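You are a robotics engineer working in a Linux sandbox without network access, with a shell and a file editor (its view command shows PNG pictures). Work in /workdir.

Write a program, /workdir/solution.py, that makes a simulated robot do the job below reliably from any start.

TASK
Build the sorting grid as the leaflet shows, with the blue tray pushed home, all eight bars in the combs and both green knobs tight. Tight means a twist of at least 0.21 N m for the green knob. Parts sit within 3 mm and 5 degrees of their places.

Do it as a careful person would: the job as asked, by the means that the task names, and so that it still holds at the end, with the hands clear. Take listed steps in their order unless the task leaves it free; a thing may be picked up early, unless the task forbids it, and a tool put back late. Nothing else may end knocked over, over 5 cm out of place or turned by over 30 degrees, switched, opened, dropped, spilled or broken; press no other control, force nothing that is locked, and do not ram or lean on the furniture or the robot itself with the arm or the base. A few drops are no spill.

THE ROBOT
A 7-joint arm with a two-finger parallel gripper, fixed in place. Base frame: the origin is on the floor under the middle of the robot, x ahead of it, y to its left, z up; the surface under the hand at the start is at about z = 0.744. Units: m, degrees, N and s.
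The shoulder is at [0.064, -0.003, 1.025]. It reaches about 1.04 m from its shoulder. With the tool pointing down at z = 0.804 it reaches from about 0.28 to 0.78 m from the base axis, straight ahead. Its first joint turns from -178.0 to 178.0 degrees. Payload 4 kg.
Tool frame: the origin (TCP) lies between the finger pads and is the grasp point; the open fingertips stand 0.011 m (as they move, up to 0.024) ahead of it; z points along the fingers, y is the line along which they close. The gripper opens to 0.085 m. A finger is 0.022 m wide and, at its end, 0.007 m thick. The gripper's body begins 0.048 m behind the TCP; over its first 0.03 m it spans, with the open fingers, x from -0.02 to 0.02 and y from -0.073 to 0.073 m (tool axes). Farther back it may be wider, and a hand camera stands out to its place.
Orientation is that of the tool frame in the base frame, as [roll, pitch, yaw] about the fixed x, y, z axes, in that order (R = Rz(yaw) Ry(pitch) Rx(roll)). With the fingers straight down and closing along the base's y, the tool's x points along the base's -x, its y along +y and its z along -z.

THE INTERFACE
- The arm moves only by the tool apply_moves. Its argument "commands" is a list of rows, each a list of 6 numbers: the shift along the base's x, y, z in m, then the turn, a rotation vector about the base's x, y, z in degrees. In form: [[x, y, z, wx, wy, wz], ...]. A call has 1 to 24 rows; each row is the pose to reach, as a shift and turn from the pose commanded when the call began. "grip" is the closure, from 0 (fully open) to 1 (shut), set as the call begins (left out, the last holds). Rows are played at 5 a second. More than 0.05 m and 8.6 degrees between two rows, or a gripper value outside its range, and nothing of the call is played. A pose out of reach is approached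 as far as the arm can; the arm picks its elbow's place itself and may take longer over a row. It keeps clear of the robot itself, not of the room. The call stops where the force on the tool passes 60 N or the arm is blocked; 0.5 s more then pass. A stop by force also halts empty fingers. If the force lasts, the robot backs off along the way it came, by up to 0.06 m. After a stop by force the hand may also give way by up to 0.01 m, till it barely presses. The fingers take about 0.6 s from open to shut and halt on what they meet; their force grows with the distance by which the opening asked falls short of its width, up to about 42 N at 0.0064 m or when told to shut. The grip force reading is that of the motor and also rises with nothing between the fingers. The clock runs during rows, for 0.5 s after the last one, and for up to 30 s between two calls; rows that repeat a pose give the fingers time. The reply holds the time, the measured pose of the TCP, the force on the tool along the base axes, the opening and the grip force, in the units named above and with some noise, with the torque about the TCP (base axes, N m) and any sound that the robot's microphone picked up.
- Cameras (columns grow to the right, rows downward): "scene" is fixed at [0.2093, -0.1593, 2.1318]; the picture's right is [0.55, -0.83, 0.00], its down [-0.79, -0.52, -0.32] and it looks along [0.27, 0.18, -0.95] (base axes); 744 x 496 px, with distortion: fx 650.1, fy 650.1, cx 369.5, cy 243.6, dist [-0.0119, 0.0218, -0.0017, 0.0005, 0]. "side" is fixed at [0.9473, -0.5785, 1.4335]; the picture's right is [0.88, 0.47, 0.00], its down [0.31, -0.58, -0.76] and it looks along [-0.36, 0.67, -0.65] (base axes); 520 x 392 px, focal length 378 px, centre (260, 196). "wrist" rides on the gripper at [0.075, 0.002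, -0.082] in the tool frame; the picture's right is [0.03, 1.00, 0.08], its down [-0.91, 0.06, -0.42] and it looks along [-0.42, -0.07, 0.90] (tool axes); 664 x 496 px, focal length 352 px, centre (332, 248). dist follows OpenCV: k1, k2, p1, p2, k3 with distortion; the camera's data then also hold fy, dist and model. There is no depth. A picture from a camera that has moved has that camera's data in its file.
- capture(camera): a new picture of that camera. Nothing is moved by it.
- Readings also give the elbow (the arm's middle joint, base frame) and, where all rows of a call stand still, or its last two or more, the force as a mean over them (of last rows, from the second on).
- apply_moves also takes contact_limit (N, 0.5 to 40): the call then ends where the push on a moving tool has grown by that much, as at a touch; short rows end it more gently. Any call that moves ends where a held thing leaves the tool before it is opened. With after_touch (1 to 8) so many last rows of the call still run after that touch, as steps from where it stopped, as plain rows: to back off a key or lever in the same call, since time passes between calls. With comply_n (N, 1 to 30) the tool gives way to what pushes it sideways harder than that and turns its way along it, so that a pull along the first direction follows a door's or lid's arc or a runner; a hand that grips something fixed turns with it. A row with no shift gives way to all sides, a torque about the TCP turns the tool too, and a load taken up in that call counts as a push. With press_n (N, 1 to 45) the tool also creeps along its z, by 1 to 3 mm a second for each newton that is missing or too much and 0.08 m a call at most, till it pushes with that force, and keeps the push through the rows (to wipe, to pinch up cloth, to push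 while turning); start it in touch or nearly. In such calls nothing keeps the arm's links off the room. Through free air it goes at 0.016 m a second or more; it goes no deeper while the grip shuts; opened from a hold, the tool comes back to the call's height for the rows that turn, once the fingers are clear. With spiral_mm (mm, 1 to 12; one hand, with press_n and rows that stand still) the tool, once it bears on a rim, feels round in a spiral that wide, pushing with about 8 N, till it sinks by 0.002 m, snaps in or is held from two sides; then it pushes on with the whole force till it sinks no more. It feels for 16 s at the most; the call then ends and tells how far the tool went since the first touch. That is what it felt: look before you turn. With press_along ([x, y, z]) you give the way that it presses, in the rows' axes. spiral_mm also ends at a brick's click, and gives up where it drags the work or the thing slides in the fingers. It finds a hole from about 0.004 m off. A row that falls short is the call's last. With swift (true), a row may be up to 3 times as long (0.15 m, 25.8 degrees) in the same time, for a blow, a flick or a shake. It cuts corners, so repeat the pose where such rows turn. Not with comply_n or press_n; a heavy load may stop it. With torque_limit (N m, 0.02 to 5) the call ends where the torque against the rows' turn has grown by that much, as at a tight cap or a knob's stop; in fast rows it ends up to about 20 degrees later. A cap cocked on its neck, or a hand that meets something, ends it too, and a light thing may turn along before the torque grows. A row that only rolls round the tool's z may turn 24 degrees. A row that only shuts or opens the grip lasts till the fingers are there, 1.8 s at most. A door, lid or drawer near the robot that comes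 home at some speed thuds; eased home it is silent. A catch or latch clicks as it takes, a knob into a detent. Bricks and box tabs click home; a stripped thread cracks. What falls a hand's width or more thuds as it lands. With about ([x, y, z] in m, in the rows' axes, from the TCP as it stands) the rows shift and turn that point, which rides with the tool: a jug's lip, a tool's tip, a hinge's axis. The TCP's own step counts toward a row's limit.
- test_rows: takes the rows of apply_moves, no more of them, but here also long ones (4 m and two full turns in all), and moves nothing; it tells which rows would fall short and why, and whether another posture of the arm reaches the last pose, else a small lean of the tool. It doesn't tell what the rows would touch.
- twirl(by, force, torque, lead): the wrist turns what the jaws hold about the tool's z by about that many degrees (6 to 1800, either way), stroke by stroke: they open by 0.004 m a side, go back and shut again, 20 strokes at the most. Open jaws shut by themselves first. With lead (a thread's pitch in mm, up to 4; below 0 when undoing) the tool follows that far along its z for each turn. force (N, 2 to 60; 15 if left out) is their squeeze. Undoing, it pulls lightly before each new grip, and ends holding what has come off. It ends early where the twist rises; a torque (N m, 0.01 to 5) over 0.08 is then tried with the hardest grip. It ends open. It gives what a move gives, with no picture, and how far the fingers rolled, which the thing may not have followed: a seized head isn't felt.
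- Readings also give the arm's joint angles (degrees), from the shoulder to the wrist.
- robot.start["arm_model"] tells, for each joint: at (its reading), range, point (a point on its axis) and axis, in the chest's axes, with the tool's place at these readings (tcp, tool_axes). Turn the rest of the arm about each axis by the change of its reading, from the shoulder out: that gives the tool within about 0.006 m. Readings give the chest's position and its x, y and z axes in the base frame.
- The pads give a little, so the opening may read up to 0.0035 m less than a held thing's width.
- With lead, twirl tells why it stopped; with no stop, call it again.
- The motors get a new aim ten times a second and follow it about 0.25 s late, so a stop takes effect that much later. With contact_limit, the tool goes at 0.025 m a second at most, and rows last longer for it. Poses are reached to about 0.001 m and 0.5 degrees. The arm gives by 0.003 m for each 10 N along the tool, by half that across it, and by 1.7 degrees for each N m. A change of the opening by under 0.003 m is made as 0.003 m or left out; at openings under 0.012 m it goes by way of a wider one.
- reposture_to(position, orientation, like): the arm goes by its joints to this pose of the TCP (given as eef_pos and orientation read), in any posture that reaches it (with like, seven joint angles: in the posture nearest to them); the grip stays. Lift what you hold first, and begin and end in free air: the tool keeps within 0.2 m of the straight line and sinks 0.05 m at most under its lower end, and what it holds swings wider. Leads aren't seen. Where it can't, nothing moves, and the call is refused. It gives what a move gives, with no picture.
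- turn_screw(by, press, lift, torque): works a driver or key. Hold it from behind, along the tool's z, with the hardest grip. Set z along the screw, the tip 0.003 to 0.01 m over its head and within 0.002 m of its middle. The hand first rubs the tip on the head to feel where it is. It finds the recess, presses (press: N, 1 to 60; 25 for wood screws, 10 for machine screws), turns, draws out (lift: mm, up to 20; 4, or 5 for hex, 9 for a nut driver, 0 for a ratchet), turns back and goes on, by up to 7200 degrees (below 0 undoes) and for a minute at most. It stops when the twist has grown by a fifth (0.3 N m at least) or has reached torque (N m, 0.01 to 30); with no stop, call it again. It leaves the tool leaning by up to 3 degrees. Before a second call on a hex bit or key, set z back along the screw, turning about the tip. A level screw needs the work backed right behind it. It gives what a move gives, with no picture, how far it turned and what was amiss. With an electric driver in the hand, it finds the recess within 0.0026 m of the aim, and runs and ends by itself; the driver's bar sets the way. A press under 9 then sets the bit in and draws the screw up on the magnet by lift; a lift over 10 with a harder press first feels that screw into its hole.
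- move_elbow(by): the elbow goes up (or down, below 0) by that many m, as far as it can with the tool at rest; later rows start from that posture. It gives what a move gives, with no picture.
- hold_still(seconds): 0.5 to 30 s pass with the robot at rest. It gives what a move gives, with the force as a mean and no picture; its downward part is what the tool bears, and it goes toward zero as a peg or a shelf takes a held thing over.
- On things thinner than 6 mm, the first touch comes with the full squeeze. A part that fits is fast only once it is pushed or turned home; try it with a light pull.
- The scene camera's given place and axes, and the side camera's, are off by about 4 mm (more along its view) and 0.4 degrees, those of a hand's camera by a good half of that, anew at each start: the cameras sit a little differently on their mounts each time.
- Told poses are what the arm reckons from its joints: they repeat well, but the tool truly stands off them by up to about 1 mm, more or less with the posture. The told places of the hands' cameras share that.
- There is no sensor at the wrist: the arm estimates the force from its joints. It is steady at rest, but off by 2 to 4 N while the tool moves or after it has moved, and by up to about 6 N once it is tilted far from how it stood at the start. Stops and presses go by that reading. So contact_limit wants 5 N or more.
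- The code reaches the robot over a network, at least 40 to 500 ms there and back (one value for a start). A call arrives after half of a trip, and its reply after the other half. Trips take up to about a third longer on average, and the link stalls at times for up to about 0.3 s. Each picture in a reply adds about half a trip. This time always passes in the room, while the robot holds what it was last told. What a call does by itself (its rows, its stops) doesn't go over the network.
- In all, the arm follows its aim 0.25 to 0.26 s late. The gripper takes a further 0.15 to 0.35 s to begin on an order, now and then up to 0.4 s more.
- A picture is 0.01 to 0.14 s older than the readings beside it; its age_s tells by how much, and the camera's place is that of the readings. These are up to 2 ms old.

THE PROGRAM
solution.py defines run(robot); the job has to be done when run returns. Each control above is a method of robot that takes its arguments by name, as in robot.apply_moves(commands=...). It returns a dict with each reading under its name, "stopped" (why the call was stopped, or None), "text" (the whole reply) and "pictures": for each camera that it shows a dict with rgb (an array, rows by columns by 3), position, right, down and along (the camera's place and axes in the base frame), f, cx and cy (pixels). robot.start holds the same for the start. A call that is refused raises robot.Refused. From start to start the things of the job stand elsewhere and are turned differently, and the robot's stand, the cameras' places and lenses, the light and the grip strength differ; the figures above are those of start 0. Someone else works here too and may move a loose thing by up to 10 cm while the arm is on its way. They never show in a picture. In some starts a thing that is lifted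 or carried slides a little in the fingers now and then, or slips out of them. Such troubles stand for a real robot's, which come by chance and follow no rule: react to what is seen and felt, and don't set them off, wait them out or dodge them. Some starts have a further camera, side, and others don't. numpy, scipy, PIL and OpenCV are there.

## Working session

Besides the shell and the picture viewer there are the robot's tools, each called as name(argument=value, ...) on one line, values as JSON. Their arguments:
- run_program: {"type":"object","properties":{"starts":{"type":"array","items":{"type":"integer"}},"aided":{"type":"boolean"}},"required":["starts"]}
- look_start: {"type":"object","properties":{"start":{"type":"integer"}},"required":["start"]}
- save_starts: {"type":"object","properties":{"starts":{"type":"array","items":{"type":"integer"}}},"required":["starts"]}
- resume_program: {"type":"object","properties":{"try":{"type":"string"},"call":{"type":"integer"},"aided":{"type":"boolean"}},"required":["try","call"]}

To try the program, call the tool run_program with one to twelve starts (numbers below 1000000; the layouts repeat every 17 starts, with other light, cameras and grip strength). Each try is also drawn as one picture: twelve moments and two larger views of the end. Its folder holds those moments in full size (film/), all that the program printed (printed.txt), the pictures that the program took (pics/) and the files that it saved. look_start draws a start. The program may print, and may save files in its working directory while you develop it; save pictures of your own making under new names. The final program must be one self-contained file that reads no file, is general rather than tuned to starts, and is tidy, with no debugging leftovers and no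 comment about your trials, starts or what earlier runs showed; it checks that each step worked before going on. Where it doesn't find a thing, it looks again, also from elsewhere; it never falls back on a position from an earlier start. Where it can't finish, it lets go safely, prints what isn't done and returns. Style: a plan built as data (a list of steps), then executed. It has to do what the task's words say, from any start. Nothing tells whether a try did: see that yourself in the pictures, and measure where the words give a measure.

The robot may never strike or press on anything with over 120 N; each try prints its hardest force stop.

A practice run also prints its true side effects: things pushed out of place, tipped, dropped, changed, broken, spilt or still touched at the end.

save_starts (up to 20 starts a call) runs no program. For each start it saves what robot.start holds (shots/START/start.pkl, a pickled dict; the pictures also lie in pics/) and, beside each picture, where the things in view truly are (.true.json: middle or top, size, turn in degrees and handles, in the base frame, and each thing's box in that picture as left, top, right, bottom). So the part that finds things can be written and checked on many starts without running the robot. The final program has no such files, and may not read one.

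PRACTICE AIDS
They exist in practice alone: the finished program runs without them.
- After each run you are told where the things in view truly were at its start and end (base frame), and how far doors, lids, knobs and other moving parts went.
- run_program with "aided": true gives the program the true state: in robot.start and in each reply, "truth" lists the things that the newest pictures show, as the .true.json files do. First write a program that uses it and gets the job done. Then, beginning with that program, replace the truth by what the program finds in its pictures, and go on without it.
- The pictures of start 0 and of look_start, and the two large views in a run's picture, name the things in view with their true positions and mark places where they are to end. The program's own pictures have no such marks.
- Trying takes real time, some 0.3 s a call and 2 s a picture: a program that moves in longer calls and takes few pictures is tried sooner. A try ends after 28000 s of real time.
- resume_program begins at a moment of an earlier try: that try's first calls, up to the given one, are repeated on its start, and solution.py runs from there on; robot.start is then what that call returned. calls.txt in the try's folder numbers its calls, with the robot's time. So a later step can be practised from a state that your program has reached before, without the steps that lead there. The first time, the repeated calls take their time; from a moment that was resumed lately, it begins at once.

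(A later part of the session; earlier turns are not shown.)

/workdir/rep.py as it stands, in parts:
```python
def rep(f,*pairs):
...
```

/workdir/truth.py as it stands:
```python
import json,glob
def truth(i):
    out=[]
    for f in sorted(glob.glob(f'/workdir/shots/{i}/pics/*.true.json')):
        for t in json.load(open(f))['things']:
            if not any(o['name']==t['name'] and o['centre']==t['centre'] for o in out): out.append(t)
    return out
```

```bash
cd /workdir; cat mk.sh ev.sh lg.sh; cat dev/devtools.py dev/trace.py; cat rep.py; ./ev.sh 015_start4 | cut -c1-220
```

```text
#!/bin/bash
# mk.sh extra...: development build
cd /workdir; cat src/*.py "$@" > solution.py; python -m py_compile solution.py
#!/bin/bash
# ev.sh run [grep pattern]: events only
grep -v '^  #' /workdir/runs/$1/log.txt | grep -E "${2:-.}" | sed 's/  */ /g; s/\[ /[/g; s/ \]/]/g; s/\b0\.\([0-9]\)/.\1/g; s/-0\.\([] ]\)/0\1/g; s/\.\([] ]\)/\1/g' | cut -c1-200
#!/bin/bash
# lg.sh run : compact log
grep -v capture /workdir/runs/$1/log.txt | sed 's/apply //; s/, /,/g; s/stopped in row/STOP/; s/: the force on the tool changed.*/ contact/; s/0\.0,/0,/g; s/  */ /g'| cut -c1-${2:-200}

# ======================= development aids
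import pickle, time
np.set_printoptions(precision=2,suppress=True,linewidth=200)
LOG=open('log.txt','w')
import builtins
def log(*a): builtins.print(*a,file=LOG,flush=True)
MODEL={'at': [54.44, 15.47, 0.56, 84.4, -0.16, 80.11, 126.13], 'range': [[-175.0, 175.0], [-126.0, 126.0], [-175.0, 175.0], [2.0, 145.0], [-175.0, 175.0], [-117.0, 117.0], [-175.0, 175.0]], 'point': [[0.06, 0.0, -0.1284], [0.0644, -0.0031, 0.0], [0.1022, 0.0388, 0.2028], [0.1297, 0.0882, 0.4055], [0.2456, 0.2578, 0.3698], [0.307, 0.3422, 0.3516], [0.3069, 0.3424, 0.1841]], 'tcp': [0.3069, 0.3424, 0.0421]}
class Spy:
    def __init__(s,robot):
        s.r=robot; s.start=dict(robot.start); s.start.setdefault('arm_model',MODEL); s.Refused=robot.Refused; s.n=0; s.f=open('shots.pk','wb'); s.t=time.time()
        s.last=s.start; s.keep('start',s.start)
    def keep(s,cam,o):
        o=dict(o); o['pictures']={k:{**p,'rgb':cv2.imencode('.jpg',p['rgb'][:,:,::-1],[1,97,cv2.IMWRITE_JPEG_SAMPLING_FACTOR,cv2.IMWRITE_JPEG_SAMPLING_FACTOR_444])[1]} for k,p in o.get('pictures',{}).items()}
        pickle.dump((s.n,cam,o,{k:v for k,v in getattr(s,'last',s.start).items() if k in('eef_pos','orientation','grip_width')}),s.f); s.f.flush()
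    def __getattr__(s,name):
        def f(**k):
            s.n+=1
            try: o=getattr(s.r,name)(**k)
            except s.r.Refused as e: log('  #',s.n,name,'REFUSED',e); raise
            if 'truth' in o: s.truth=o['truth']
            if name=='capture': s.keep(k['camera'],o); log('  #',s.n,'capture',k['camera']); return o
            if name=='test_rows': return o
            s.last=o; c=k.get('commands'); kk={a:(round(b,3) if isinstance(b,float) else b) for a,b in k.items() if a not in('commands','position','orientation','like')}
            log('  #',s.n,name[:5],(len(c),(np.array(c[-1])*[1e3,1e3,1e3,1,1,1]).round(1).tolist()) if c else '',kk or '','t%.0f/%.0f'%(o['clock'],time.time()-s.t),(np.array(o['eef_pos'])*1e3).round(1),'F',np.round(o.get('mean force',o['ft_force']),1),'w%.1f'%(o['grip_width']*1e3),np.round(o['joint angles']).astype(int) if not c else '',o['stopped'] or '',{a:b for a,b in o.items() if a not in ('stopped','text','clock','eef_pos','orientation','ft_force','moment','grip_width','grasp_force','joint angles','elbow','chest position','chest axes','mean force','pictures','truth') and 'joints allow' not in a} or '')
            return o
        return f
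def truths(robot):
    T=[]
    for c in ('scene','wrist','side'):
        try: t=robot.r.capture(camera=c)['truth']; robot.n+=1
        except robot.Refused: continue
        for x in (t['things'] if isinstance(t,dict) else t):
            if not any(o['name']==x['name'] and o['centre']==x['centre'] for o in T): T.append(x)
    return T
def as_things(T,s=None):
    s=s or [t for t in T if 'frame' in t['name']][0]['size'][0]/.194; out=[]
    for t in T:
        k=t['name'].split()[-1]; c=np.array(t['centre']); p=c-Z*t['size'][2]/2
        if k=='tray': P=upright(p,t['yaw'])@Pose([0,.014*s,0])
        elif k in('comb','strip'): P=upright(p,t['yaw']+90)@Pose([0,-.0075*s,0])
        elif k=='bar': P=upright(c,t['yaw'])
        else: P=upright(p,t['yaw'])
        out.append(Thing(k,P,s))
    return out
def tw(a,b): return (a.twist_to(b)*[1e3,1e3,1e3,57.3,57.3,57.3]).round(2)

# ======================= tracing (development only)
import traceback, builtins
def print(*a): log('PRINT',*a)
CUR={}
def _T():
    t=getattr(CUR['spy'],'truth',None)
    if not t: return []
    t=t['things'] if isinstance(t,dict) else t
    return list(zip(as_things(t,CUR['job'].bench.size),t))
def err(t):
    "truth minus estimate, in the thing's axes, of the bounding middle"
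    c=[(u,r) for u,r in _T() if u.kind==t.kind]
    if not c: return ''
    u,r=min(c,key=lambda c:norm(np.array(c[1]['centre'])-t.middle()))
    return 'err%s'%((np.array(r['centre'])-t.middle())@t.pose.R*1e3).round(1)+(' tilt%s'%r['tilt'] if r['tilt'] else '')
def desc(t): return '%s(%.0f,%.0f,%.1f|%.0f)t%.1f'%(t.kind,*(t.pose.p[:2]*1e3),(t.pose.p[2]-CUR['job'].bench.table)*1e3,bearing(t.pose.x),t.trust)
def hook(cls,name,after,before=None):
    f=getattr(cls,name)
    def g(s,*a,**k):
        b=before(s,*a,**k) if before else None; t0=time.process_time(); r=f(s,*a,**k); CUR['cpu']=time.process_time()-t0
        try: after(s,r,b,*a,**k)
        except Exception: log('HOOK',traceback.format_exc())
        return r
    setattr(cls,name,g)
hook(Bench,'search',lambda s,r,b,*a,**k:[log('+found',desc(t),err(t) if len(a[0])<5 else '') for t in s.things if t not in b and s.outline is not None],lambda s,*a,**k:list(s.things))
hook(Bench,'measure',lambda s,r,b,t,v,least=0:(least!=-1 or not r or norm(b.p-t.pose.p)>.003) and least!=0 and log('measure',desc(t),'ok' if r else 'GONE',tw(b,t.pose).round(1),err(t)),lambda s,t,*a:t.pose)
hook(Bench,'calibrate',lambda s,r,b,v:log('calib size %.4f table %.4f match %.2f'%(s.size,s.table,s.frame.match),v[0].mount.twist*[1e3,1e3,1e3,57,57,57],err(s.frame),len(s.things)))
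hook(Bench,'map_leaflets',lambda s,r,b,v:log('leaflets',*[(f.shape.boxes[0,0].round(2).tolist(),'%.2f'%f.pose.z[2],str(s.frame.pose.local(f.pose.p))) for f in s.fixtures[1:]]))
hook(Scout,'survey',lambda s,r,b:log('survey',' '.join('%s%.1f'%(t.kind[0],t.trust) for t in s.bench.things[1:]),'MISSING' if len(s.bench.things)<18 else ''))
def _g(s,g,b,t,*a):
    if g is None: log('grasp NONE',desc(t),'cpu%.1f'%CUR['cpu']); return
    log('grasp',t.kind,'cost %.1f open %.0f'%(g.cost,g.opening*1e3),'tips',(g.hold.local(tip_ahead(g.width)*Z)*1e3).round(),'pitch %.0f roll %.0f'%(np.degrees(np.arcsin(g.hold.z[0])),np.degrees(np.arcsin(g.tool.y@t.pose.z))),'' if g.direct else 'INDIRECT','SWIVEL %.0f'%np.degrees(np.arcsin(g.tool.y@t.pose.x)) if g.swivel else '','r %.2f cpu%.1f'%(norm(level(t.pose.p-s.arm.shoulder)),CUR['cpu']))
hook(Planner,'grasp',_g)
hook(Handler,'gauge',lambda s,r,b,v:log('gauge',s.held.kind,tw(b,s.hold).round(1),'m%.2f'%s.held.match,err(s.held)),lambda s,v:s.hold)
hook(Handler,'pick',lambda s,r,b,*a:r or log('pick FAILED'))
hook(Handler,'let_go',lambda s,r,b,*a:0,lambda s,*a:log('let go',s.held.kind,(s.bench.frame.pose.local((s.arm.pose@s.hold).p)/MM/s.bench.size).round(1)))
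hook(Handler,'set_aside',lambda s,r,b:log('SET ASIDE'))
hook(Job,'sight',lambda s,r,b:log('sight frame',tw(b,s.bench.frame.pose)[[0,1,2,5]].round(1),'m%.2f'%s.bench.frame.match,err(s.bench.frame)),lambda s:s.bench.frame.pose)
hook(Scout,'look_at_frame',lambda s,r,b:log('frame',tw(b,s.bench.frame.pose)[[0,1,2,5]].round(1),'m%.2f'%s.bench.frame.match,err(s.bench.frame)),lambda s:s.bench.frame.pose)
hook(Job,'frame_goal',lambda s,r,b:log('frame goal',tw(s.bench.frame.pose,r)[[0,1,5]].round(),'cpu%.1f'%CUR['cpu']))
hook(Job,'review',lambda s,r,b,t,places:log('review',t.kind,'BUILT' if t in s.bench.frame.riders else 'NOT',min((tw(s.seat(t.kind,p),t.pose).round(1) for p in places),key=lambda x:norm(x[:3]))))
_carry=carry_out
def save_state(job):
    keep={k:v for k,v in job.__dict__.items() if k not in('robot','arm','frame_views')}
    def enc(o):
        if isinstance(o,Thing): return ('T',id(o),o.kind,o.pose.p.tolist(),o.pose.R.tolist(),float(o.size),float(o.trust),(o.shape.boxes/MM).reshape(-1,6).tolist() if o.kind=='leaflet' else None)
    b=job.bench
    return dict(n=CUR['spy'].n,mount=job.mount.twist.tolist(),eye=(job.eye.p.tolist(),job.eye.R.tolist()),table=float(b.table),size=float(b.size),white=b.white.tolist(),things=[enc(t) for t in b.things],fixtures=[enc(t) for t in b.fixtures],built={k:id(t) for k,t in job.built.items()},outline=b.outline.tolist(),wood=(b.wood[:,:2]*1e3).round().astype(np.int16).tobytes())
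def load_state(job,S):
    b=job.bench; job.mount.twist[:]=S['mount']; job.eye=Pose(*S['eye']); job.pictures_taken=30; b.table,b.size,b.white=S['table'],S['size'],np.array(S['white'],np.float32); ids={}
    def dec(e):
        t=ids[e[1]]=Thing(e[2],Pose(e[3],e[4]),e[5],Shape(bulk=e[7]) if e[7] else None); t.trust=e[6]; return t
    b.things=[dec(e) for e in S['things']]; b.fixtures=[dec(e) for e in S['fixtures']]; b.frame=b.of_kind('frame')[0]
    job.built={k:ids[i] for k,i in S['built'].items()}; b.frame.riders=list(job.built.values()); b.outline=np.array(S['outline'],np.float32)
    w=np.frombuffer(S['wood'],np.int16).reshape(-1,2)*MM; b.wood=np.c_[w,np.full(len(w),b.table+BOARD_TOP)]
STATES=[]; RESUME=None; STOP=None
def carry_out(job,step):
    global RESUME
    CUR['job']=job
    if RESUME:
        if step.name!=RESUME['step']: return True
        load_state(job,RESUME); RESUME=None; job.frame_views=(job.bench.frame.pose,[job.picture()])
    if STOP and STOP in step.name: raise SystemExit
    log('=====',step.name,'#%d t%.0f/%.0f'%(CUR['spy'].n,CUR['spy'].last['clock'],time.time()-CUR['spy'].t))
    if job.frame_views: STATES.append({**save_state(job),'step':step.name}); pickle.dump(STATES,open('states.pk','wb'))
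    return _carry(job,step)
_run=run
def run(robot):
    CUR['spy']=Spy(robot)
    try: _run(CUR['spy'])
    except SystemExit: pass
    except Exception: log('CRASH',traceback.format_exc())
def rep(f,*pairs):
    import glob
    f=glob.glob('/workdir/src/'+f+'*')[0] if f[0].isdigit() else '/workdir/'+f
    s=open(f).read()
    for a,b in zip(pairs[::2],pairs[1::2]):
        if isinstance(a,tuple):
            i=s.index(a[0]); j=s.index(a[1],i+1) if a[1] else len(s); s=s[:i]+b+s[j:]
        else:
            assert s.count(a)==1,(s.count(a),a); s=s.replace(a,b)
    open(f,'w').write(s)
===== find the parts #1 t0/1
calib size 1.0542 table .7408 match .75 [-2.04 -.09 -2.15 .04 -.03 -.21] err[-.1 .3 -1.5] 6
leaflets ([-.23, .24], '.50', '[-.05 -.15 0]')
survey t4.1 s4.9 s3.6 c5.3 c4.9 k4.6 k4.4 b4.4 b3.5 b3.0 b2.8 b1.8 b1.8 b1.6 b0.6 r1.6 r1.5 
===== slide the tray into the frame #58 t125/105
frame goal [0 0 180] cpu0.5
grasp frame cost .1 open 52 tips [83 0 17] pitch 0 roll 0 r .61 cpu0.1
gauge frame [-1.7 -1.3 -4.9 -1.3 -.2 .1] m0.43 err[1.8 .8 -16.6] tilt11
PRINT Trouble: the frame met something while it was turned
let go frame [-8.6 17.4 -14.8]
frame [1.2 -11.2 -19.2 12] m0.71 err[.4 .2 -1.7]
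frame goal [12 12 -66] cpu0.4
measure tray(460,125,-3.1|39)t-2.6 GONE [-4 8.2 -2.9 -.4 -6.3 .6] err[-17.8 2.9 5.6]
PRINT Trouble: the tray is no longer there
frame [.8 -.3 -.4 0] m0.64 err[-.3 .5 -1.3]
frame goal [0 0 -66] cpu0.4
grasp frame cost .3 open 52 tips [-83 0 17] pitch 0 roll -0 r .59 cpu0.0
gauge frame [1.4 -.1 -8.2 -.3 1.3 0] m0.51 err[-2.3 0 -17.2] tilt14
let go frame [5.8 4.3 -1.1]
frame [-8.6 -4.4 -36.2 .1] m0.74 err[.4 .3 -1.6]
frame goal [0 0 0] cpu0.0
measure bar(435,268,1.9|47)t1.6 ok [-.6 1.7 -2.3 0 -2.7 1] err[.7 -1.2 4.3] tilt31
grasp NONE bar(435,268,1.9|47)t1.6 cpu99.3
PRINT Trouble: the hand can't get at the bar
frame [.2 .1 .2 0] m0.69 err[.3 .1 -1.8]
frame goal [0 0 0] cpu0.0
+found tray(436,110,.5|39)t4.0 err[-.8 .6 -.1]
measure tray(437,109,-.5|40)t3.8 ok [-.1 -1.2 -1 -.4 0 .2] err[-.7 1.7 .9]
grasp tray cost .3 open 30 tips [0 -97 11] pitch 0 roll -0 r .39 cpu0.0
gauge tray [.5 1.2 -.5 .6 -.3 -.5] m0.56 err[-1.1 -.9 1.5]
gauge tray [.1 -1.3 -5.4 -3.9 -.1 -.1] m0.52 err[-.3 -1.8 2] tilt2
sight frame [0 0 0 0] m0.69 err[.3 .1 -1.8]
gauge tray [-.4 -1.7 -6.9 -4 0 .4] m0.53 err[0 -.7 2.7] tilt3
sight frame [0 0 0 0] m0.69 err[.3 .1 -1.8]
gauge tray [-.3 -.1 -.4 -.2 -.1 .1] m0.54 err[0 -1.3 2.1] tilt2
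sight frame [0 0 0 0] m0.69 err[.3 .1 -1.8]
let go tray [.5 -158.5 9.9]
frame [-.1 .3 .5 0] m0.61 err[.3 -.1 -2.3]
measure tray(443,174,7.5|-67)t0.6 ok [-1.4 -1.6 -3.2 -.2 7.1 -.7] err[.8 .4 -.9] tilt6
frame [-.3 -.2 -.3 0] m0.66 err[.7 .1 -2]
PRINT Not done: slide the tray into the frame; push the tray home; put on the right comb; put on the left comb; lay in bar 1; lay in bar 2; lay in bar 3; lay in bar 4; lay in bar 5; lay in bar 6; lay 
```

```bash
cd /workdir && cat dev/lab.py; ls runs runs/015_start4 dev v
```

```text
import sys,pickle,glob,time,copy; sys.path.insert(0,'/workdir')
from truth import truth
for _f in sorted(glob.glob('/workdir/src/*.py')): exec(compile(open(_f).read(),_f,'exec'))
np.set_printoptions(precision=2,suppress=True,linewidth=200)
_s=open('/workdir/dev/devtools.py').read(); exec(_s[_s.index('def as_things'):])
def records(run):
    f=open(f'/workdir/runs/{run}/shots.pk','rb'); out=[]
    while True:
        try: out.append(pickle.load(f))
        except Exception: return out
def decode(p): return {**p,'rgb':cv2.imdecode(p['rgb'],1)[:,:,::-1].copy()}
def toolpose(r): return Pose(r['eef_pos'],Rotation.from_euler('xyz',r['orientation'],degrees=True).as_matrix())
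def views(run,only=None):
    M={'wrist':Mount(.0025,.25),'scene':Mount(.004,.4),'side':Mount(.004,.4)}; V={}
    for n,cam,o,r in records(run):
        if cam=='start' or (only and n not in only): continue
        p=decode(o['pictures'][cam]); V[n]=View(p,M[cam],toolpose(r),r['grip_width']) if cam=='wrist' else View(p,M[cam]); V[n].cam=cam; V[n].truth=o.get('truth')
    return V,M
def img(v,gam=.7): return np.ascontiguousarray((255*(v.rgb[:,:,::-1]/255).clip(0,1)**gam).astype(np.uint8))
def draw(view,things,others=(),k=2,crop=None,gam=.7):
    im=cv2.resize(img(view,gam),None,fx=k,fy=k,interpolation=cv2.INTER_CUBIC)
    for t in things:
        tr=Trace(t,view,others,3)
        if not len(tr.edges): continue
        P=tr.points(); S=tr.edges[:,3:6]*t.size@t.pose.R.T*.5
        for a,b in zip(view.project(P-S),view.project(P+S)):
            cv2.line(im,tuple((((a+.5)*k-.5)*16).astype(int)),tuple((((b+.5)*k-.5)*16).astype(int)),(0,0,255),1,cv2.LINE_AA,4)
    if crop: x,y,w,h=[int(c*k) for c in crop]; im=im[y:y+h,x:x+w]
    return im
def tile(a,n):
    a=list(a); h=max(x.shape[0] for x in a); w=max(x.shape[1] for x in a); a=[np.pad(x,((0,h-x.shape[0]),(0,w-x.shape[1]),(0,0))) for x in a]
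    a=a+[a[0]*0]*(-len(a)%n); return np.vstack([np.hstack(a[i:i+n]) for i in range(0,len(a),n)])
def label(im,t): return cv2.putText(im,str(t),(4,20),0,.6,(0,255,255),2)

def survey(i):
    run='005_start%d'%(i or 17) if i<9 else '006_start%d'%i
    S=pickle.load(open(f'/workdir/runs/{run}/shots.pkl','rb')); s0=pickle.load(open(f'/workdir/shots/{i or 17}/start.pkl','rb')); M=Mount(.0025,.25)
    v0=View(s0['pictures']['wrist'],M,toolpose(s0),s0['grip_width']); ct=v0.told.inverse()@v0.tool
    return [View(o['pictures'][c],M,View(o['pictures'][c],M).told@ct,.009) for n,c,o in S if c=='wrist'],v0

def dataset(i):
    """i<17: old survey, else new"""
    if i<17:
        V,v0=survey(i); return V,v0,as_things(truth(i or 17))
    V,M=views(sorted(glob.glob('/workdir/runs/*_start%d'%i))[0].split('/')[-1]); V=list(V.values())[1:]
    v0=copy.copy(V[0]); v0.rgb=np.mean([v.rgb for v in V],0); v0.sway=np.zeros(6)
    return V,v0,as_things(truth(i%17))

def states(run): return pickle.load(open(f'/workdir/runs/{run}/states.pk','rb'))
def restore(run,n):
    "bench as at the last step begun before call n, and the views"
    S=[s for s in states(run) if s['n']<=n][-1]; _t=open('/workdir/dev/trace.py').read(); exec(_t[_t.index('def load_state'):_t.index('STATES=')],globals())
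    job=Job.__new__(Job); job.bench=Bench(); job.mount=Mount(.0025,.25); load_state(job,S); job.held=None; job.failed=[]
    class R: start=records(run)[0][2]
    job.arm=Arm(R); return job
def jviews(run,job,ns):
    V,M=views(run,ns)
    for v in V.values():
        v.mount=job.mount; v.update()
        if v.tool: v.tool=v.told@job.eye.inverse(); v.covers[0].pose=v.tool
    return [V[n] for n in ns if n in V]
def vtruth(v,s): t=v.truth; return as_things(t['things'] if isinstance(t,dict) else t,s)
def strip_view(v,t,L=.095,W=.018,k=3.5,gam=.7):
    "the picture resampled along a bar"
    x=np.arange(-L,L,MM/k); y=np.arange(-W,W,MM/k); P=t.pose.p+x[:,None]*t.pose.x; n=unit(np.cross(t.pose.x,t.pose.p-v.pose.p))
    im=v.sample(v.project(P[None]+y[:,None,None]*n)); im=np.ascontiguousarray((255*(im[:,:,::-1]/255).clip(0,1)**gam).astype(np.uint8))
    for xx in (-73,-40,0,40,73):
        for yy in(-6,6): cv2.circle(im,(int((xx*t.size+L/MM)*k),int((yy*t.size+W/MM)*k)),1,(0,0,255),-1)
    return im
dev:
devtools.py
ex1.py
ex2.py
ex3.py
ex_common.py
exlib.py
g1.py
g2.py
geo0.py
lab.py
ortho.py
t_bar.py
t_det.py
t_det2.py
t_det3.py
t_det4.py
trace.py

runs:
002_start10
003_start0
004_start0
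005_start1
005_start17
005_start2
005_start3
005_start4
005_start5
005_start6
005_start7
005_start8
006_start10
006_start11
006_start12
006_start13
006_start14
006_start15
006_start16
006_start9
007_start3
008_start3
009_start3
010_start3
011_start3
012_start34
012_start35
012_start36
012_start37
012_start38
012_start39
012_start40
012_start41
012_start42
013_start3
014_start3
015_start3
015_start4

runs/015_start4:
calls.txt
film
film.png
log.txt
pics
printed.txt
shots.pk
solution.py
states.pk

v:
a.png
b.png
or_0.png
or_1.png
or_10.png
or_11.png
or_12.png
or_13.png
or_14.png
or_15.png
or_16.png
or_2.png
or_3.png
or_4.png
or_5.png
or_6.png
or_7.png
or_8.png
or_9.png
ort0.png
ort1.png
ort2.png
sc0.png
sc1.png
sc2.png
w0.png
w1.png
w2.png
```

View /workdir/runs/015_start4/film.png

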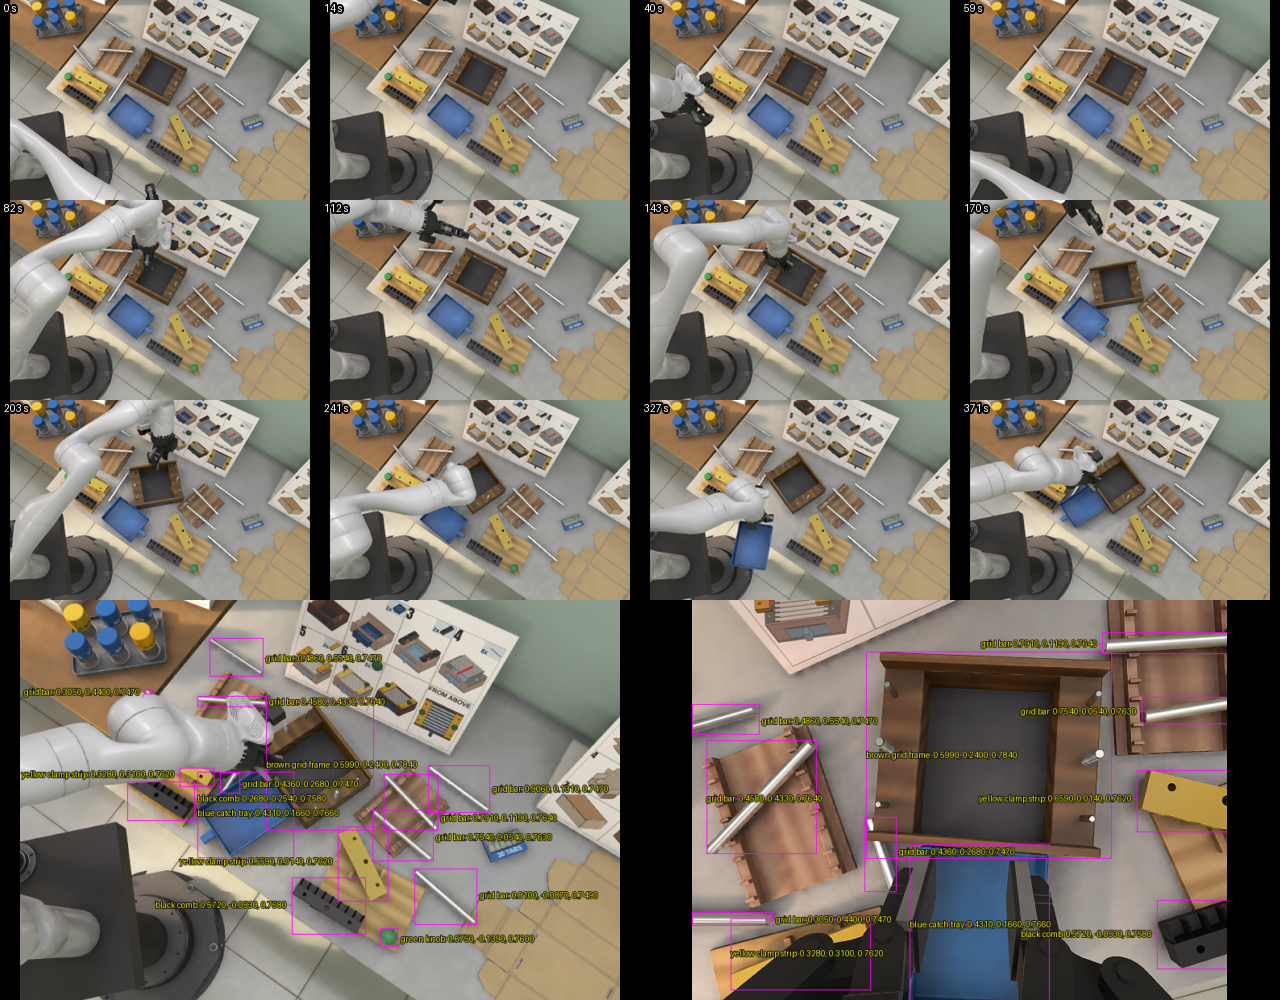

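View /workdir/v/ort0.png

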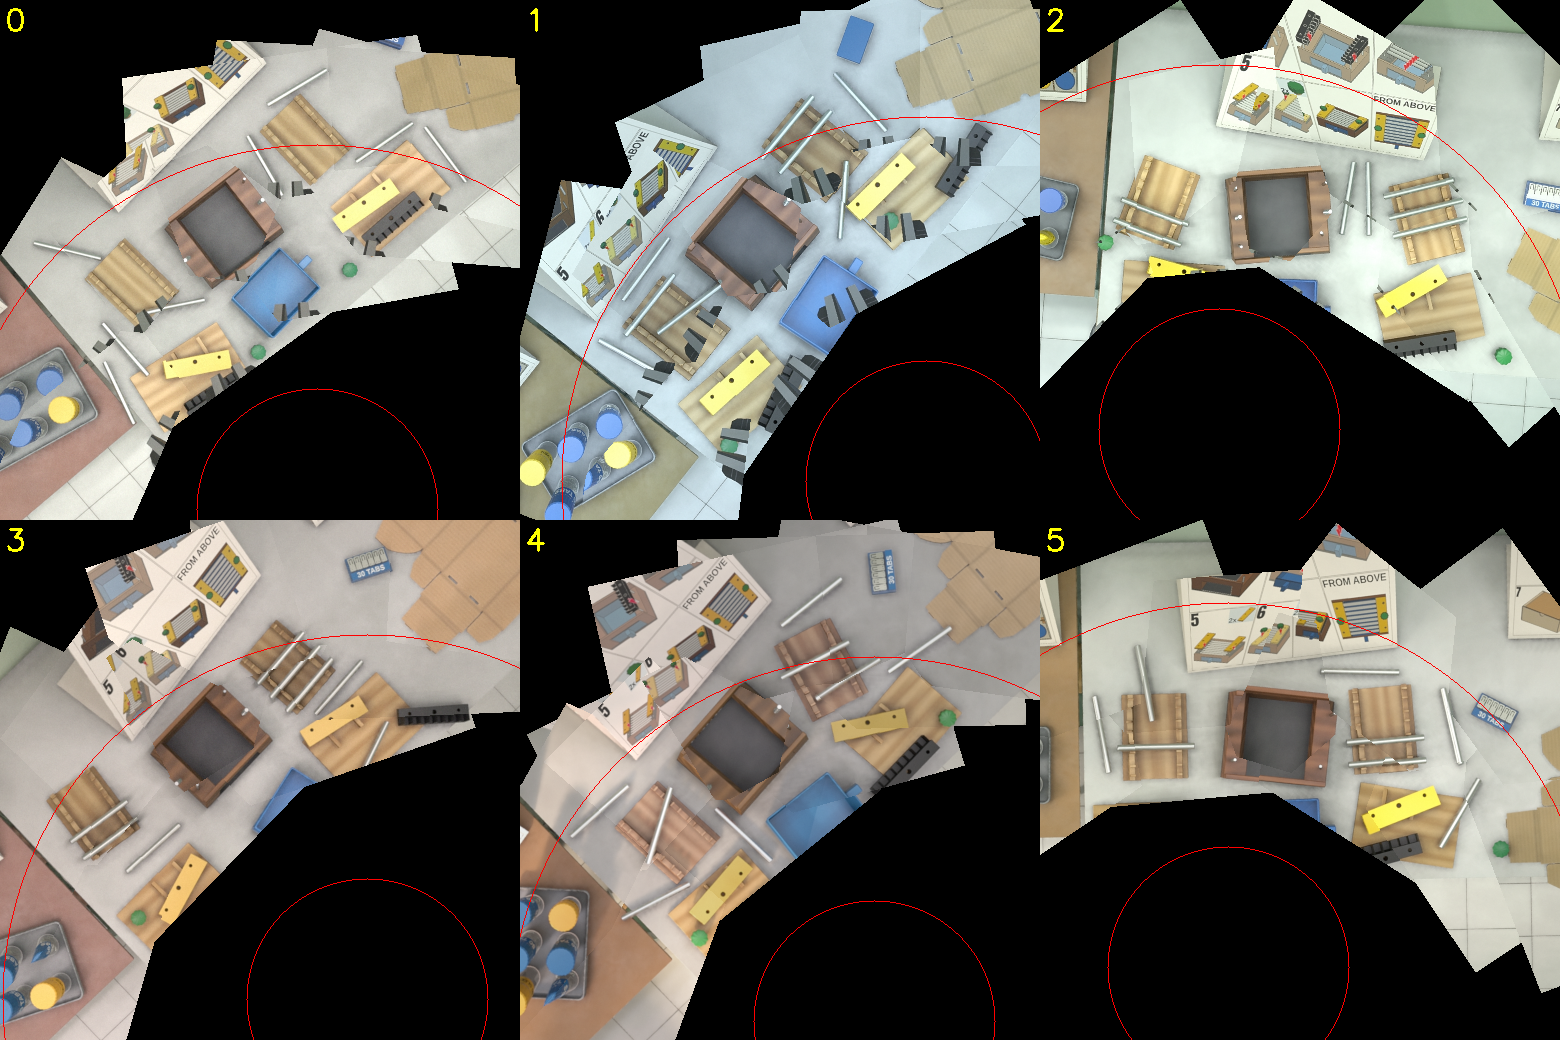

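```bash
cd /workdir && python - <<'E'
from rep import rep
rep('80','np.cos(np.radians(1.6))','np.cos(np.radians(2.8))')
rep('70','trial.match + 0.04 * (trial is tried[0])','trial.match + 0.07 * (trial is tried[0])')
E
./mk.sh dev/devtools.py dev/trace.py
```

```text
(no output)
```

run_program(starts=[3,2,5], aided=true)

```text
start 3: the program ran to its end; ended at 1027 s after 501 calls; force stops 0; side effects: none; picture: runs/016_start3/film.png
truly, at the start (base frame, m): brown grid frame middle [0.568, 0.313, 0.787], turned -44.0 degrees; blue catch tray middle [0.425, 0.153, 0.765], turned -123.0 degrees; black comb middle [0.195, 0.298, 0.756], turned -140.0 degrees; yellow clamp strip middle [0.287, 0.371, 0.768], turned 61.0 degrees; grid bar middle [0.689, 0.117, 0.769], turned 139.0 degrees; grid bar middle [0.716, 0.148, 0.769], turned 139.0 degrees; grid bar middle [0.743, 0.179, 0.769], turned 139.0 degrees; grid bar middle [0.367, 0.43, 0.753], turned 132.0 degrees; black comb middle [0.631, -0.126, 0.762], turned 4.0 degrees; yellow clamp strip middle [0.619, 0.069, 0.768], turned 32.0 degrees; grid bar middle [0.386, 0.515, 0.769], turned 127.0 degrees; grid bar middle [0.419, 0.539, 0.769], turned 127.0 degrees; grid bar middle [0.552, -0.003, 0.761], turned 154.0 degrees; grid bar middle [0.688, 0.06, 0.753], turned 138.0 degrees; green knob middle [0.226, 0.459, 0.765], turned -118.0 degrees; green knob middle [0.531, -0.07, 0.757], turned -47.0 degrees
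truly, at the end (base frame, m): brown grid frame middle [0.56, 0.329, 0.787], turned -45.0 degrees; blue catch tray middle [0.547, 0.319, 0.772], turned -45.0 degrees; black comb middle [0.614, 0.276, 0.803], turned -45.0 degrees; yellow clamp strip middle [0.507, 0.383, 0.816], turned 135.0 degrees; grid bar middle [0.578, 0.347, 0.805], turned 135.0 degrees; grid bar middle [0.589, 0.36, 0.805], turned 135.0 degrees; grid bar middle [0.602, 0.37, 0.805], turned 135.0 degrees; grid bar middle [0.566, 0.336, 0.805], turned -45.0 degrees; black comb middle [0.507, 0.384, 0.803], turned 135.0 degrees; yellow clamp strip middle [0.614, 0.276, 0.816], turned -45.0 degrees; grid bar middle [0.543, 0.312, 0.805], turned -45.0 degrees; grid bar middle [0.555, 0.324, 0.805], turned -45.0 degrees; grid bar middle [0.52, 0.289, 0.805], turned 135.0 degrees; grid bar middle [0.532, 0.3, 0.805], turned 135.0 degrees; green knob middle [0.619, 0.27, 0.831], turned -50.0 degrees; green knob middle [0.531, -0.07, 0.757], turned -47.0 degrees

start 2: the program ran to its end; ended at 1425 s after 578 calls; force stops 0; side effects: none; picture: runs/016_start2/film.png
truly, at the start (base frame, m): brown grid frame middle [0.49, -0.116, 0.776], turned -86.0 degrees; blue catch tray middle [0.305, -0.13, 0.753], turned -2.0 degrees; black comb middle [0.293, 0.072, 0.752], turned 179.0 degrees; yellow clamp strip middle [0.374, 0.072, 0.755], turned -16.0 degrees; grid bar middle [0.252, 0.148, 0.741], turned 89.0 degrees; grid bar middle [0.464, -0.418, 0.757], turned 104.0 degrees; grid bar middle [0.505, -0.408, 0.757], turned 104.0 degrees; grid bar middle [0.546, -0.398, 0.757], turned 104.0 degrees; black comb middle [0.233, -0.398, 0.752], turned 9.0 degrees;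 yellow clamp strip middle [0.341, -0.381, 0.755], turned -150.0 degrees; grid bar middle [0.458, 0.144, 0.757], turned 69.0 degrees; grid bar middle [0.498, 0.129, 0.757], turned 69.0 degrees; grid bar middle [0.525, -0.296, 0.741], turned 1.0 degrees; grid bar middle [0.526, -0.254, 0.741], turned -9.0 degrees; green knob middle [0.437, 0.228, 0.745], turned -65.0 degrees; green knob middle [0.211, -0.564, 0.745], turned 86.0 degrees
truly, at the end (base frame, m): brown grid frame middle [0.489, -0.116, 0.776], turned -86.0 degrees; blue catch tray middle [0.472, -0.116, 0.761], turned -86.0 degrees; black comb middle [0.495, -0.194, 0.792], turned -86.0 degrees; yellow clamp strip middle [0.495, -0.195, 0.806], turned -86.0 degrees; grid bar middle [0.43, -0.12, 0.795], turned -86.0 degrees; grid bar middle [0.447, -0.119, 0.795], turned 94.0 degrees; grid bar middle [0.464, -0.117, 0.795], turned 95.0 degrees; grid bar middle [0.481, -0.116, 0.795], turned 95.0 degrees; black comb middle [0.483, -0.037, 0.792], turned 94.0 degrees; yellow clamp strip middle [0.484, -0.037, 0.806], turned 94.0 degrees; grid bar middle [0.498, -0.115, 0.795], turned -85.0 degrees; grid bar middle [0.515, -0.114, 0.795], turned -85.0 degrees; grid bar middle [0.531, -0.113, 0.795], turned -85.0 degrees; grid bar middle [0.549, -0.112, 0.795], turned -85.0 degrees; green knob middle [0.496, -0.202, 0.822], turned -60.0 degrees; green knob middle [0.483, -0.03, 0.822], turned -172.0 degrees

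start 5: the program ran to its end; ended at 380 s after 198 calls; force stops 0; side effects: none; picture: runs/016_start5/film.png
truly, at the start (base frame, m): brown grid frame middle [0.52, -0.097, 0.79], turned -96.0 degrees; blue catch tray middle [0.337, -0.117, 0.765], turned 3.0 degrees; black comb middle [0.271, 0.183, 0.763], turned -174.0 degrees; yellow clamp strip middle [0.367, 0.151, 0.766], turned 9.0 degrees; grid bar middle [0.474, -0.314, 0.769], turned 95.0 degrees; grid bar middle [0.517, -0.31, 0.769], turned -85.0 degrees; grid bar middle [0.531, 0.252, 0.752], turned 11.0 degrees; grid bar middle [0.633, 0.165, 0.757], turned -169.0 degrees; black comb middle [0.294, -0.307, 0.763], turned -165.0 degrees; yellow clamp strip middle [0.379, -0.342, 0.766], turned 22.0 degrees; grid bar middle [0.547, -0.446, 0.752], turned 13.0 degrees; grid bar middle [0.503, 0.145, 0.769], turned 91.0 degrees; grid bar middle [0.371, -0.46, 0.759], turned 150.0 degrees; grid bar middle [0.656, -0.263, 0.752], turned 89.0 degrees; green knob middle [0.338, 0.023, 0.757], turned -177.0 degrees; green knob middle [0.301, -0.543, 0.757], turned 81.0 degrees
truly, at the end (base frame, m): brown grid frame middle [0.52, -0.097, 0.79], turned -96.0 degrees; blue catch tray middle [0.334, -0.078, 0.765], turned -95.0 degrees; black comb middle [0.271, 0.183, 0.763], turned -174.0 degrees; yellow clamp strip middle [0.367, 0.151, 0.766], turned 9.0 degrees; grid bar middle [0.474, -0.314, 0.769], turned 95.0 degrees; grid bar middle [0.517, -0.31, 0.769], turned -85.0 degrees; grid bar middle [0.531, 0.252, 0.752], turned 11.0 degrees; grid bar middle [0.633, 0.165, 0.757], turned -169.0 degrees; black comb middle [0.294, -0.307, 0.763], turned -165.0 degrees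; yellow clamp strip middle [0.379, -0.342, 0.766], turned 22.0 degrees; grid bar middle [0.547, -0.446, 0.752], turned 13.0 degrees; grid bar middle [0.503, 0.145, 0.769], turned 91.0 degrees; grid bar middle [0.371, -0.46, 0.759], turned 150.0 degrees; grid bar middle [0.656, -0.263, 0.752], turned 89.0 degrees; green knob middle [0.338, 0.023, 0.757], turned -177.0 degrees; green knob middle [0.301, -0.543, 0.757], turned 81.0 degrees
```

```bash
cd /workdir && ./ev.sh 016_start2 | grep -v '^sight\|^frame' | cut -c1-130 | awk '/lay in bar 3/{s=1} /lay in bar 8/{s=0} !s || /=====|PRINT|NONE|NOT|FAIL|SET|grasp/'; ./lg.sh 016_start2 400 | grep -B2 -A1 twirl
```

```text
===== find the parts #1 t0/1
calib size 1.0039 table .7353 match .85 [-.92 2.4 -.44 -.03 .22 .07] err[.4 -.2 -1.9] 6
leaflets ([-.21, .25], '.50', '[.07 .14 0]')
survey t6.3 s6.2 s6.2 c5.8 c5.0 k5.2 k4.7 b5.8 b5.5 b5.5 b5.5 b5.4 b5.4 b5.1 b4.4 r2.9 r2.4 
===== slide the tray into the frame #58 t133/125
measure tray(306,-116,.4|-2)t5.8 ok [-.4 .1 .5 -.2 0 .1] err[-.6 0 -.6]
grasp tray cost 1.5 open 30 tips [0 -94 11] pitch 7 roll -0 r .27 cpu0.1
gauge tray [.1 .5 -2.6 -1.1 0 -.2] m0.61 err[-.4 -.3 1.4]
let go tray [20.2 -179.3 1.1]
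SET ASIDE
measure tray(313,-150,.2|4)t5.1 ok [.4 -.7 -.9 -1 -.1 .1] err[-.7 .4 -.5]
grasp tray cost 1.4 open 30 tips [0 -94 11] pitch 7 roll -0 r .29 cpu0.1
gauge tray [.2 -.2 -2.8 -1.3 0 -.1] m0.60 err[.5 .2 1.4]
let go tray [59.5 -179.7 -.6]
SET ASIDE
measure tray(315,-188,.4|-176)t6.1 ok [-.3 -.6 1 .1 .2 .1] err[-.1 .3 -.6]
grasp tray cost 1.2 open 30 tips [0 -94 11] pitch -7 roll -0 r .32 cpu0.0
gauge tray [.6 -.9 .8 1.3 .4 -.5] m0.49 err[-.6 1.5 -1.2]
gauge tray [-.1 .8 -2 -1.6 .2 .2] m0.53 err[-.8 -.2 .5] tilt2
gauge tray [0 -.1 0 0 0 0] m0.55 err[-.4 .7 .5] tilt1
gauge tray [0 0 -.1 -.1 .1 0] m0.55 err[-.4 .6 .7] tilt1
let go tray [-.2 -26 9.2]
measure tray(463,-117,7.8|-86)t5.1 ok [-.4 -.8 -1.4 .2 -.6 .2] err[.2 .2 0]
===== push the tray home #143 t324/300
measure tray(488,-116,8.1|-85)t5.3 ok [0 1.2 .4 -.6 -1.5 .2] err[-.7 -.3 -.4]
review tray BUILT [-.1 1 .5 -.6 -1.5 .2]
===== put on the right comb #156 t350/320
measure comb(286,73,7.9|-91)t5.1 ok [-.1 .1 .1 .6 .1 0] err[.5 -.6 .2]
grasp comb cost 1.2 open 51 tips [1 8 3] pitch -7 roll 0 r .24 cpu0.0
gauge comb [-.1 -.1 -.2 .1 .2 0] m0.81 err[.1 -.7 -.2]
gauge comb [1 .1 .7 -.8 -6.7 .4] m0.80 err[-.3 .1 -.3] tilt7
gauge comb [0 0 0 -.2 -.1 0] m0.80 err[0 -.4 -.1]
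let go comb [85.9 .3 48.7]
measure comb(497,-201,48.8|4)t3.8 ok [.8 .4 1.2 0 -.4 .1] err[-.6 -.3 -.7]
review comb BUILT [.3 .5 1.1 0 -.4 .1]
===== put on the left comb #186 t414/384
measure comb(241,-397,8.1|99)t5.4 ok [0 .1 .6 -.4 0 0] err[.2 -.1 0]
grasp comb cost .1 open 51 tips [0 8 2] pitch 0 roll -0 r .44 cpu0.0
gauge comb [-.2 0 -.1 .5 -.1 .1] m0.81 err[-.5 .4 -.8]
gauge comb [.1 0 -.3 .3 -.2 0] m0.81 err[.3 -.1 -.3]
gauge comb [0 0 -.1 .1 -.1 0] m0.82 err[-.2 -.2 -.5]
let go comb [-86.1 .2 48.3]
measure comb(483,-29,48.3|-175)t4.5 ok [-.3 -.3 .8 -.3 -.4 -.1] err[.5 .1 -.3]
review comb BUILT [.6 -.6 1.1 -.3 -.4 .2]
===== lay in bar 1 #214 t466/435
measure bar(526,-255,6.0|171)t4.3 ok [.3 .5 .2 0 -.2 0] err[.3 -.5 -.4]
grasp bar cost 7.7 open 19 tips [-32 0 -4] pitch 0 roll -4 r .53 cpu15.2
gauge bar [.4 .1 -2.1 0 2.6 0] m0.68 err[0 -.1 1.9]
gauge bar [.3 -.2 2.7 0 -4.5 .1] m0.79 err[-.8 -.2 0] tilt5
gauge bar [.1 .1 .9 0 -.9 0] m0.78 err[-.7 .2 -1.6] tilt5
let go bar [-.7 59.6 69.2]
measure bar(549,-111,59.6|-86)t4.8 ok [.2 -.5 -.8 0 -.6 0] err[1.1 .1 .1] tilt9
review bar BUILT [.4 -.7 -.8 0 -.6 -.1]
===== lay in bar 2 #242 t528/503
measure bar(525,-297,5.8|2)t4.2 ok [.2 .1 .3 0 .1 0] err[.4 .6 -.1]
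grasp bar cost .2 open 26 tips [0 0 -4] pitch 0 roll -0 r .55 cpu0.0
gauge bar [-.6 0 -.8 0 1.2 0] m0.78 err[.1 -.3 1]
gauge bar [-.3 .1 .4 0 -.5 0] m0.79 err[-.4 -.5 .6] tilt1
gauge bar [-.8 0 .7 0 -1 0] m0.81 err[.8 .3 -.3] tilt1
let go bar [-.3 42.4 70]
measure bar(533,-112,59.8|-86)t4.7 ok [0 .1 -.6 0 -.6 0] err[1.1 .3 -.1] tilt1
review bar BUILT [.1 .1 -.7 0 -.6 -.1]
===== lay in bar 3 #269 t572/544
grasp bar cost .3 open 26 tips [0 0 -4] pitch 0 roll 0 r .46 cpu0.0
===== lay in bar 4 #297 t622/592
grasp bar cost .3 open 26 tips [0 0 -4] pitch 0 roll -0 r .42 cpu0.0
===== lay in bar 5 #327 t675/641
grasp bar cost .2 open 26 tips [0 0 -4] pitch 0 roll 0 r .63 cpu0.1
===== lay in bar 6 #354 t717/683
grasp bar cost .2 open 26 tips [0 0 -4] pitch 0 roll 0 r .60 cpu0.1
===== lay in bar 7 #380 t758/725
grasp bar cost .2 open 26 tips [0 0 -4] pitch 0 roll 0 r .58 cpu0.1
===== lay in bar 8 #406 t800/763
measure bar(252,148,5.6|89)t5.1 ok [-.5 -.1 .7 0 -1 0] err[-.2 .1 .1]
grasp bar cost 2.9 open 19 tips [10 0 -3] pitch -7 roll 0 r .24 cpu0.2
gauge bar [-.7 0 -.4 0 .9 0] m0.80 err[.1 .2 0]
gauge bar [.1 0 -.2 0 .2 0] m0.79 err[-.1 .4 .3]
gauge bar [.2 0 .3 0 -.1 0] m0.83 err[-.4 .1 0]
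let go bar [-.1 -59.5 70]
measure bar(430,-119,59.3|-86)t5.4 ok [-.7 -.2 -1.4 0 -.4 -.2] err[1 .2 .4] tilt9
review bar BUILT [-.6 -.6 -1 0 -.4 -.2]
===== put on the right clamp strip #439 t868/820
measure strip(382,69,15.1|74)t6.3 ok [-.2 .1 -.3 1.5 -.1 0] err[.3 .8 -.2]
grasp strip cost .3 open 51 tips [0 8 2] pitch 0 roll 0 r .33 cpu0.0
gauge strip [-.1 0 0 -.2 .2 0] m0.73 err[.7 .6 0]
gauge strip [-.1 0 0 -.1 -.2 0] m0.77 err[.5 .4 .2]
gauge strip [.1 0 0 -.1 .1 0] m0.78 err[.1 .4 -.1]
let go strip [86.4 .3 66.4]
measure strip(497,-202,66.4|4)t5.5 ok [.5 -.4 1.2 .2 -.2 0] err[-.5 -.1 -.5]
review strip BUILT [.6 -.2 1 .2 -.2 0]
===== put on the left clamp strip #467 t918/866
measure strip(335,-384,15.6|-60)t6.0 ok [.1 -.1 .4 -.4 0 0] err[.2 -.8 -.6]
grasp strip cost .8 open 51 tips [0 8 2] pitch 0 roll -0 r .47 cpu0.0
gauge strip [.2 0 -.1 -.4 -.1 0] m0.75 err[.4 0 .5]
gauge strip [.1 -.1 0 -.2 .1 0] m0.77 err[-.6 -.6 -.1]
gauge strip [-.1 0 0 -.2 -.1 0] m0.78 err[-.1 -.2 .7]
let go strip [-86.1 0 66.1]
measure strip(484,-29,66.1|-175)t5.2 ok [-.4 -.3 .9 .3 .1 .2] err[.3 .1 -.2]
review strip BUILT [-.6 -.3 .9 .3 .1 .2]
===== tighten the right knob #496 t974/920
measure knob(437,228,-1.6|0)t2.1 ok [-.2 .8 3.2 0 0 0] err[.4 .2 1]
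grasp knob cost .1 open 45 tips [0 0 9] pitch 0 roll -0 r .44 cpu0.2
gauge knob [.4 .2 2.8 -2.5 2.9 0] m0.55 err[-1.6 -.6 -1.3]
let go knob [-139.6 -.1 1.7]
SET ASIDE
measure knob(480,24,-1.4|64)t2.3 ok [.4 -1 -3 0 0 0] err[-1.3 .6 .8]
grasp knob cost .4 open 45 tips [0 0 9] pitch 0 roll 0 r .42 cpu0.4
gauge knob [-1 -.7 2 1.7 -2.1 0] m0.57 err[1.9 .8 -1.1]
gauge knob [-.5 -.4 1.3 .9 -1 0] m0.52 err[2.1 1.7 -2.6] tilt3
gauge knob [-.2 -.3 .5 .1 0 0] m0.55 err[1.7 1.9 -3.1] tilt4
let go knob [89.1 -.1 87.1]
measure knob(496,-201,75.5|124)t2.5 ok [1.6 -.1 .7 0 0 0] err[-1.3 .6 .9]
review knob BUILT [.5 1.4 .7 0 0 120.4]
===== tighten the left knob #545 t1220/1336
measure knob(211,-563,-1.5|-0)t4.0 ok [-.3 .2 1 0 0 0] err[0 -.7 .8]
grasp knob cost .0 open 45 tips [0 0 9] pitch 0 roll 0 r .58 cpu0.3
gauge knob [.2 -1.1 .9 0 0 0] m0.69 err[.4 .4 .1]
gauge knob [.1 -.5 .4 -.9 -.2 0] m0.64 err[-.4 .9 -.2]
gauge knob [0 -.2 .3 .2 0 0] m0.61 err[0 1.9 -.1] tilt1
let go knob [-84.7 -1.3 78.4]
measure knob(483,-30,75.1|64)t4.9 ok [.2 .2 .4 0 0 0] err[-.5 .1 1.3]
review knob BUILT [-.1 .1 .3 0 0 -120.1]
===== take the hand away #577 t1423/1699
PRINT The sorting grid is built.
 # 535 (1,[-0.3,0.2,-2.5,0,0,0.0]) {'contact_limit': 6} t1044/991 [ 493.1 -201.7 851.2] F [ 1. -2.6 -1.5] w29.6 STOP 1 contact
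 # 536 (9,[-0.7,0.8,-12.5,0,0,0.0]) {'contact_limit': 6} t1046/997 [ 493.1 -201.6 850.9] F [ 0.2 -1.6 -1.3] w29.6 STOP 5 contact
 # 537 twirl {'by': 1080,'force': 15,'torque': 0.32,'lead': 1.25} t1112/1141 [ 494.1 -201.7 850.3] F [-0.8 -0.2 -0.4] w44.4 [ 11 45 61 102 -49 58 -167] {'fingers rolled': 940,'strokes': 6}
 # 538 twirl {'by': 1080,'force': 15,'torque': 0.32,'lead': 1.25} t1173/1255 [ 494.7 -202. 850.9] F [-0.6 -1. -1.3] w44.4 [ 12 46 61 102 -48 58 -168] {'fingers rolled': 720,'strokes': 5}
 # 539 twirl {'by': 1080,'force': 15,'torque': 0.32,'lead': 1.25} t1211/1327 [ 494.5 -202.1 851.2] F [ 0.4 0.3 -1. ] w44.4 [-12 34 19 100 -15 45 -33] the twist at the wrist rose to the torque asked for {'fingers rolled': 244.0,'strokes': 4}
let go knob [89.1 -0.1 87.1]
--
 # 566 (1,[-0.3,0.3,-2.3,0,0,0.0]) {'contact_limit': 6} t1258/1375 [482.2 -29.6 853. ] F [-0.7 -1.5 -1.1] w31.3 
 # 567 (8,[0,-0,-11.9,0,0,0.0]) {'contact_limit': 6} t1259/1380 [482.4 -29.5 849.5] F [ 0.2 -1.4 0.2] w30.7 STOP 4 contact
 # 568 twirl {'by': 1080,'force': 15,'torque': 0.32,'lead': 1.25} t1324/1518 [483.6 -30.3 846.5] F [-0.9 -0. -1.3] w45.5 [ 34 42 60 108 -44 57 -170] {'fingers rolled': 920,'strokes': 6}
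 # 569 twirl {'by': 1080,'force': 15,'torque': 0.32,'lead': 1.25} t1385/1635 [483. -30.1 844.5] F [ 0.1 -1. -0.6] w45.2 [ 33 42 59 109 -44 56 -170] {'fingers rolled': 720,'strokes': 5}
 # 570 twirl {'by': 1080,'force': 15,'torque': 0.32,'lead': 1.25} t1411/1688 [482.9 -30. 844.9] F [-0.4 -2.1 -0.8] w45.5 [ 17 33 31 108 -24 46 -83] the twist at the wrist rose to the torque asked for {'fingers rolled': 119.0,'strokes': 3}
let go knob [-84.7 -1.3 78.4]
```

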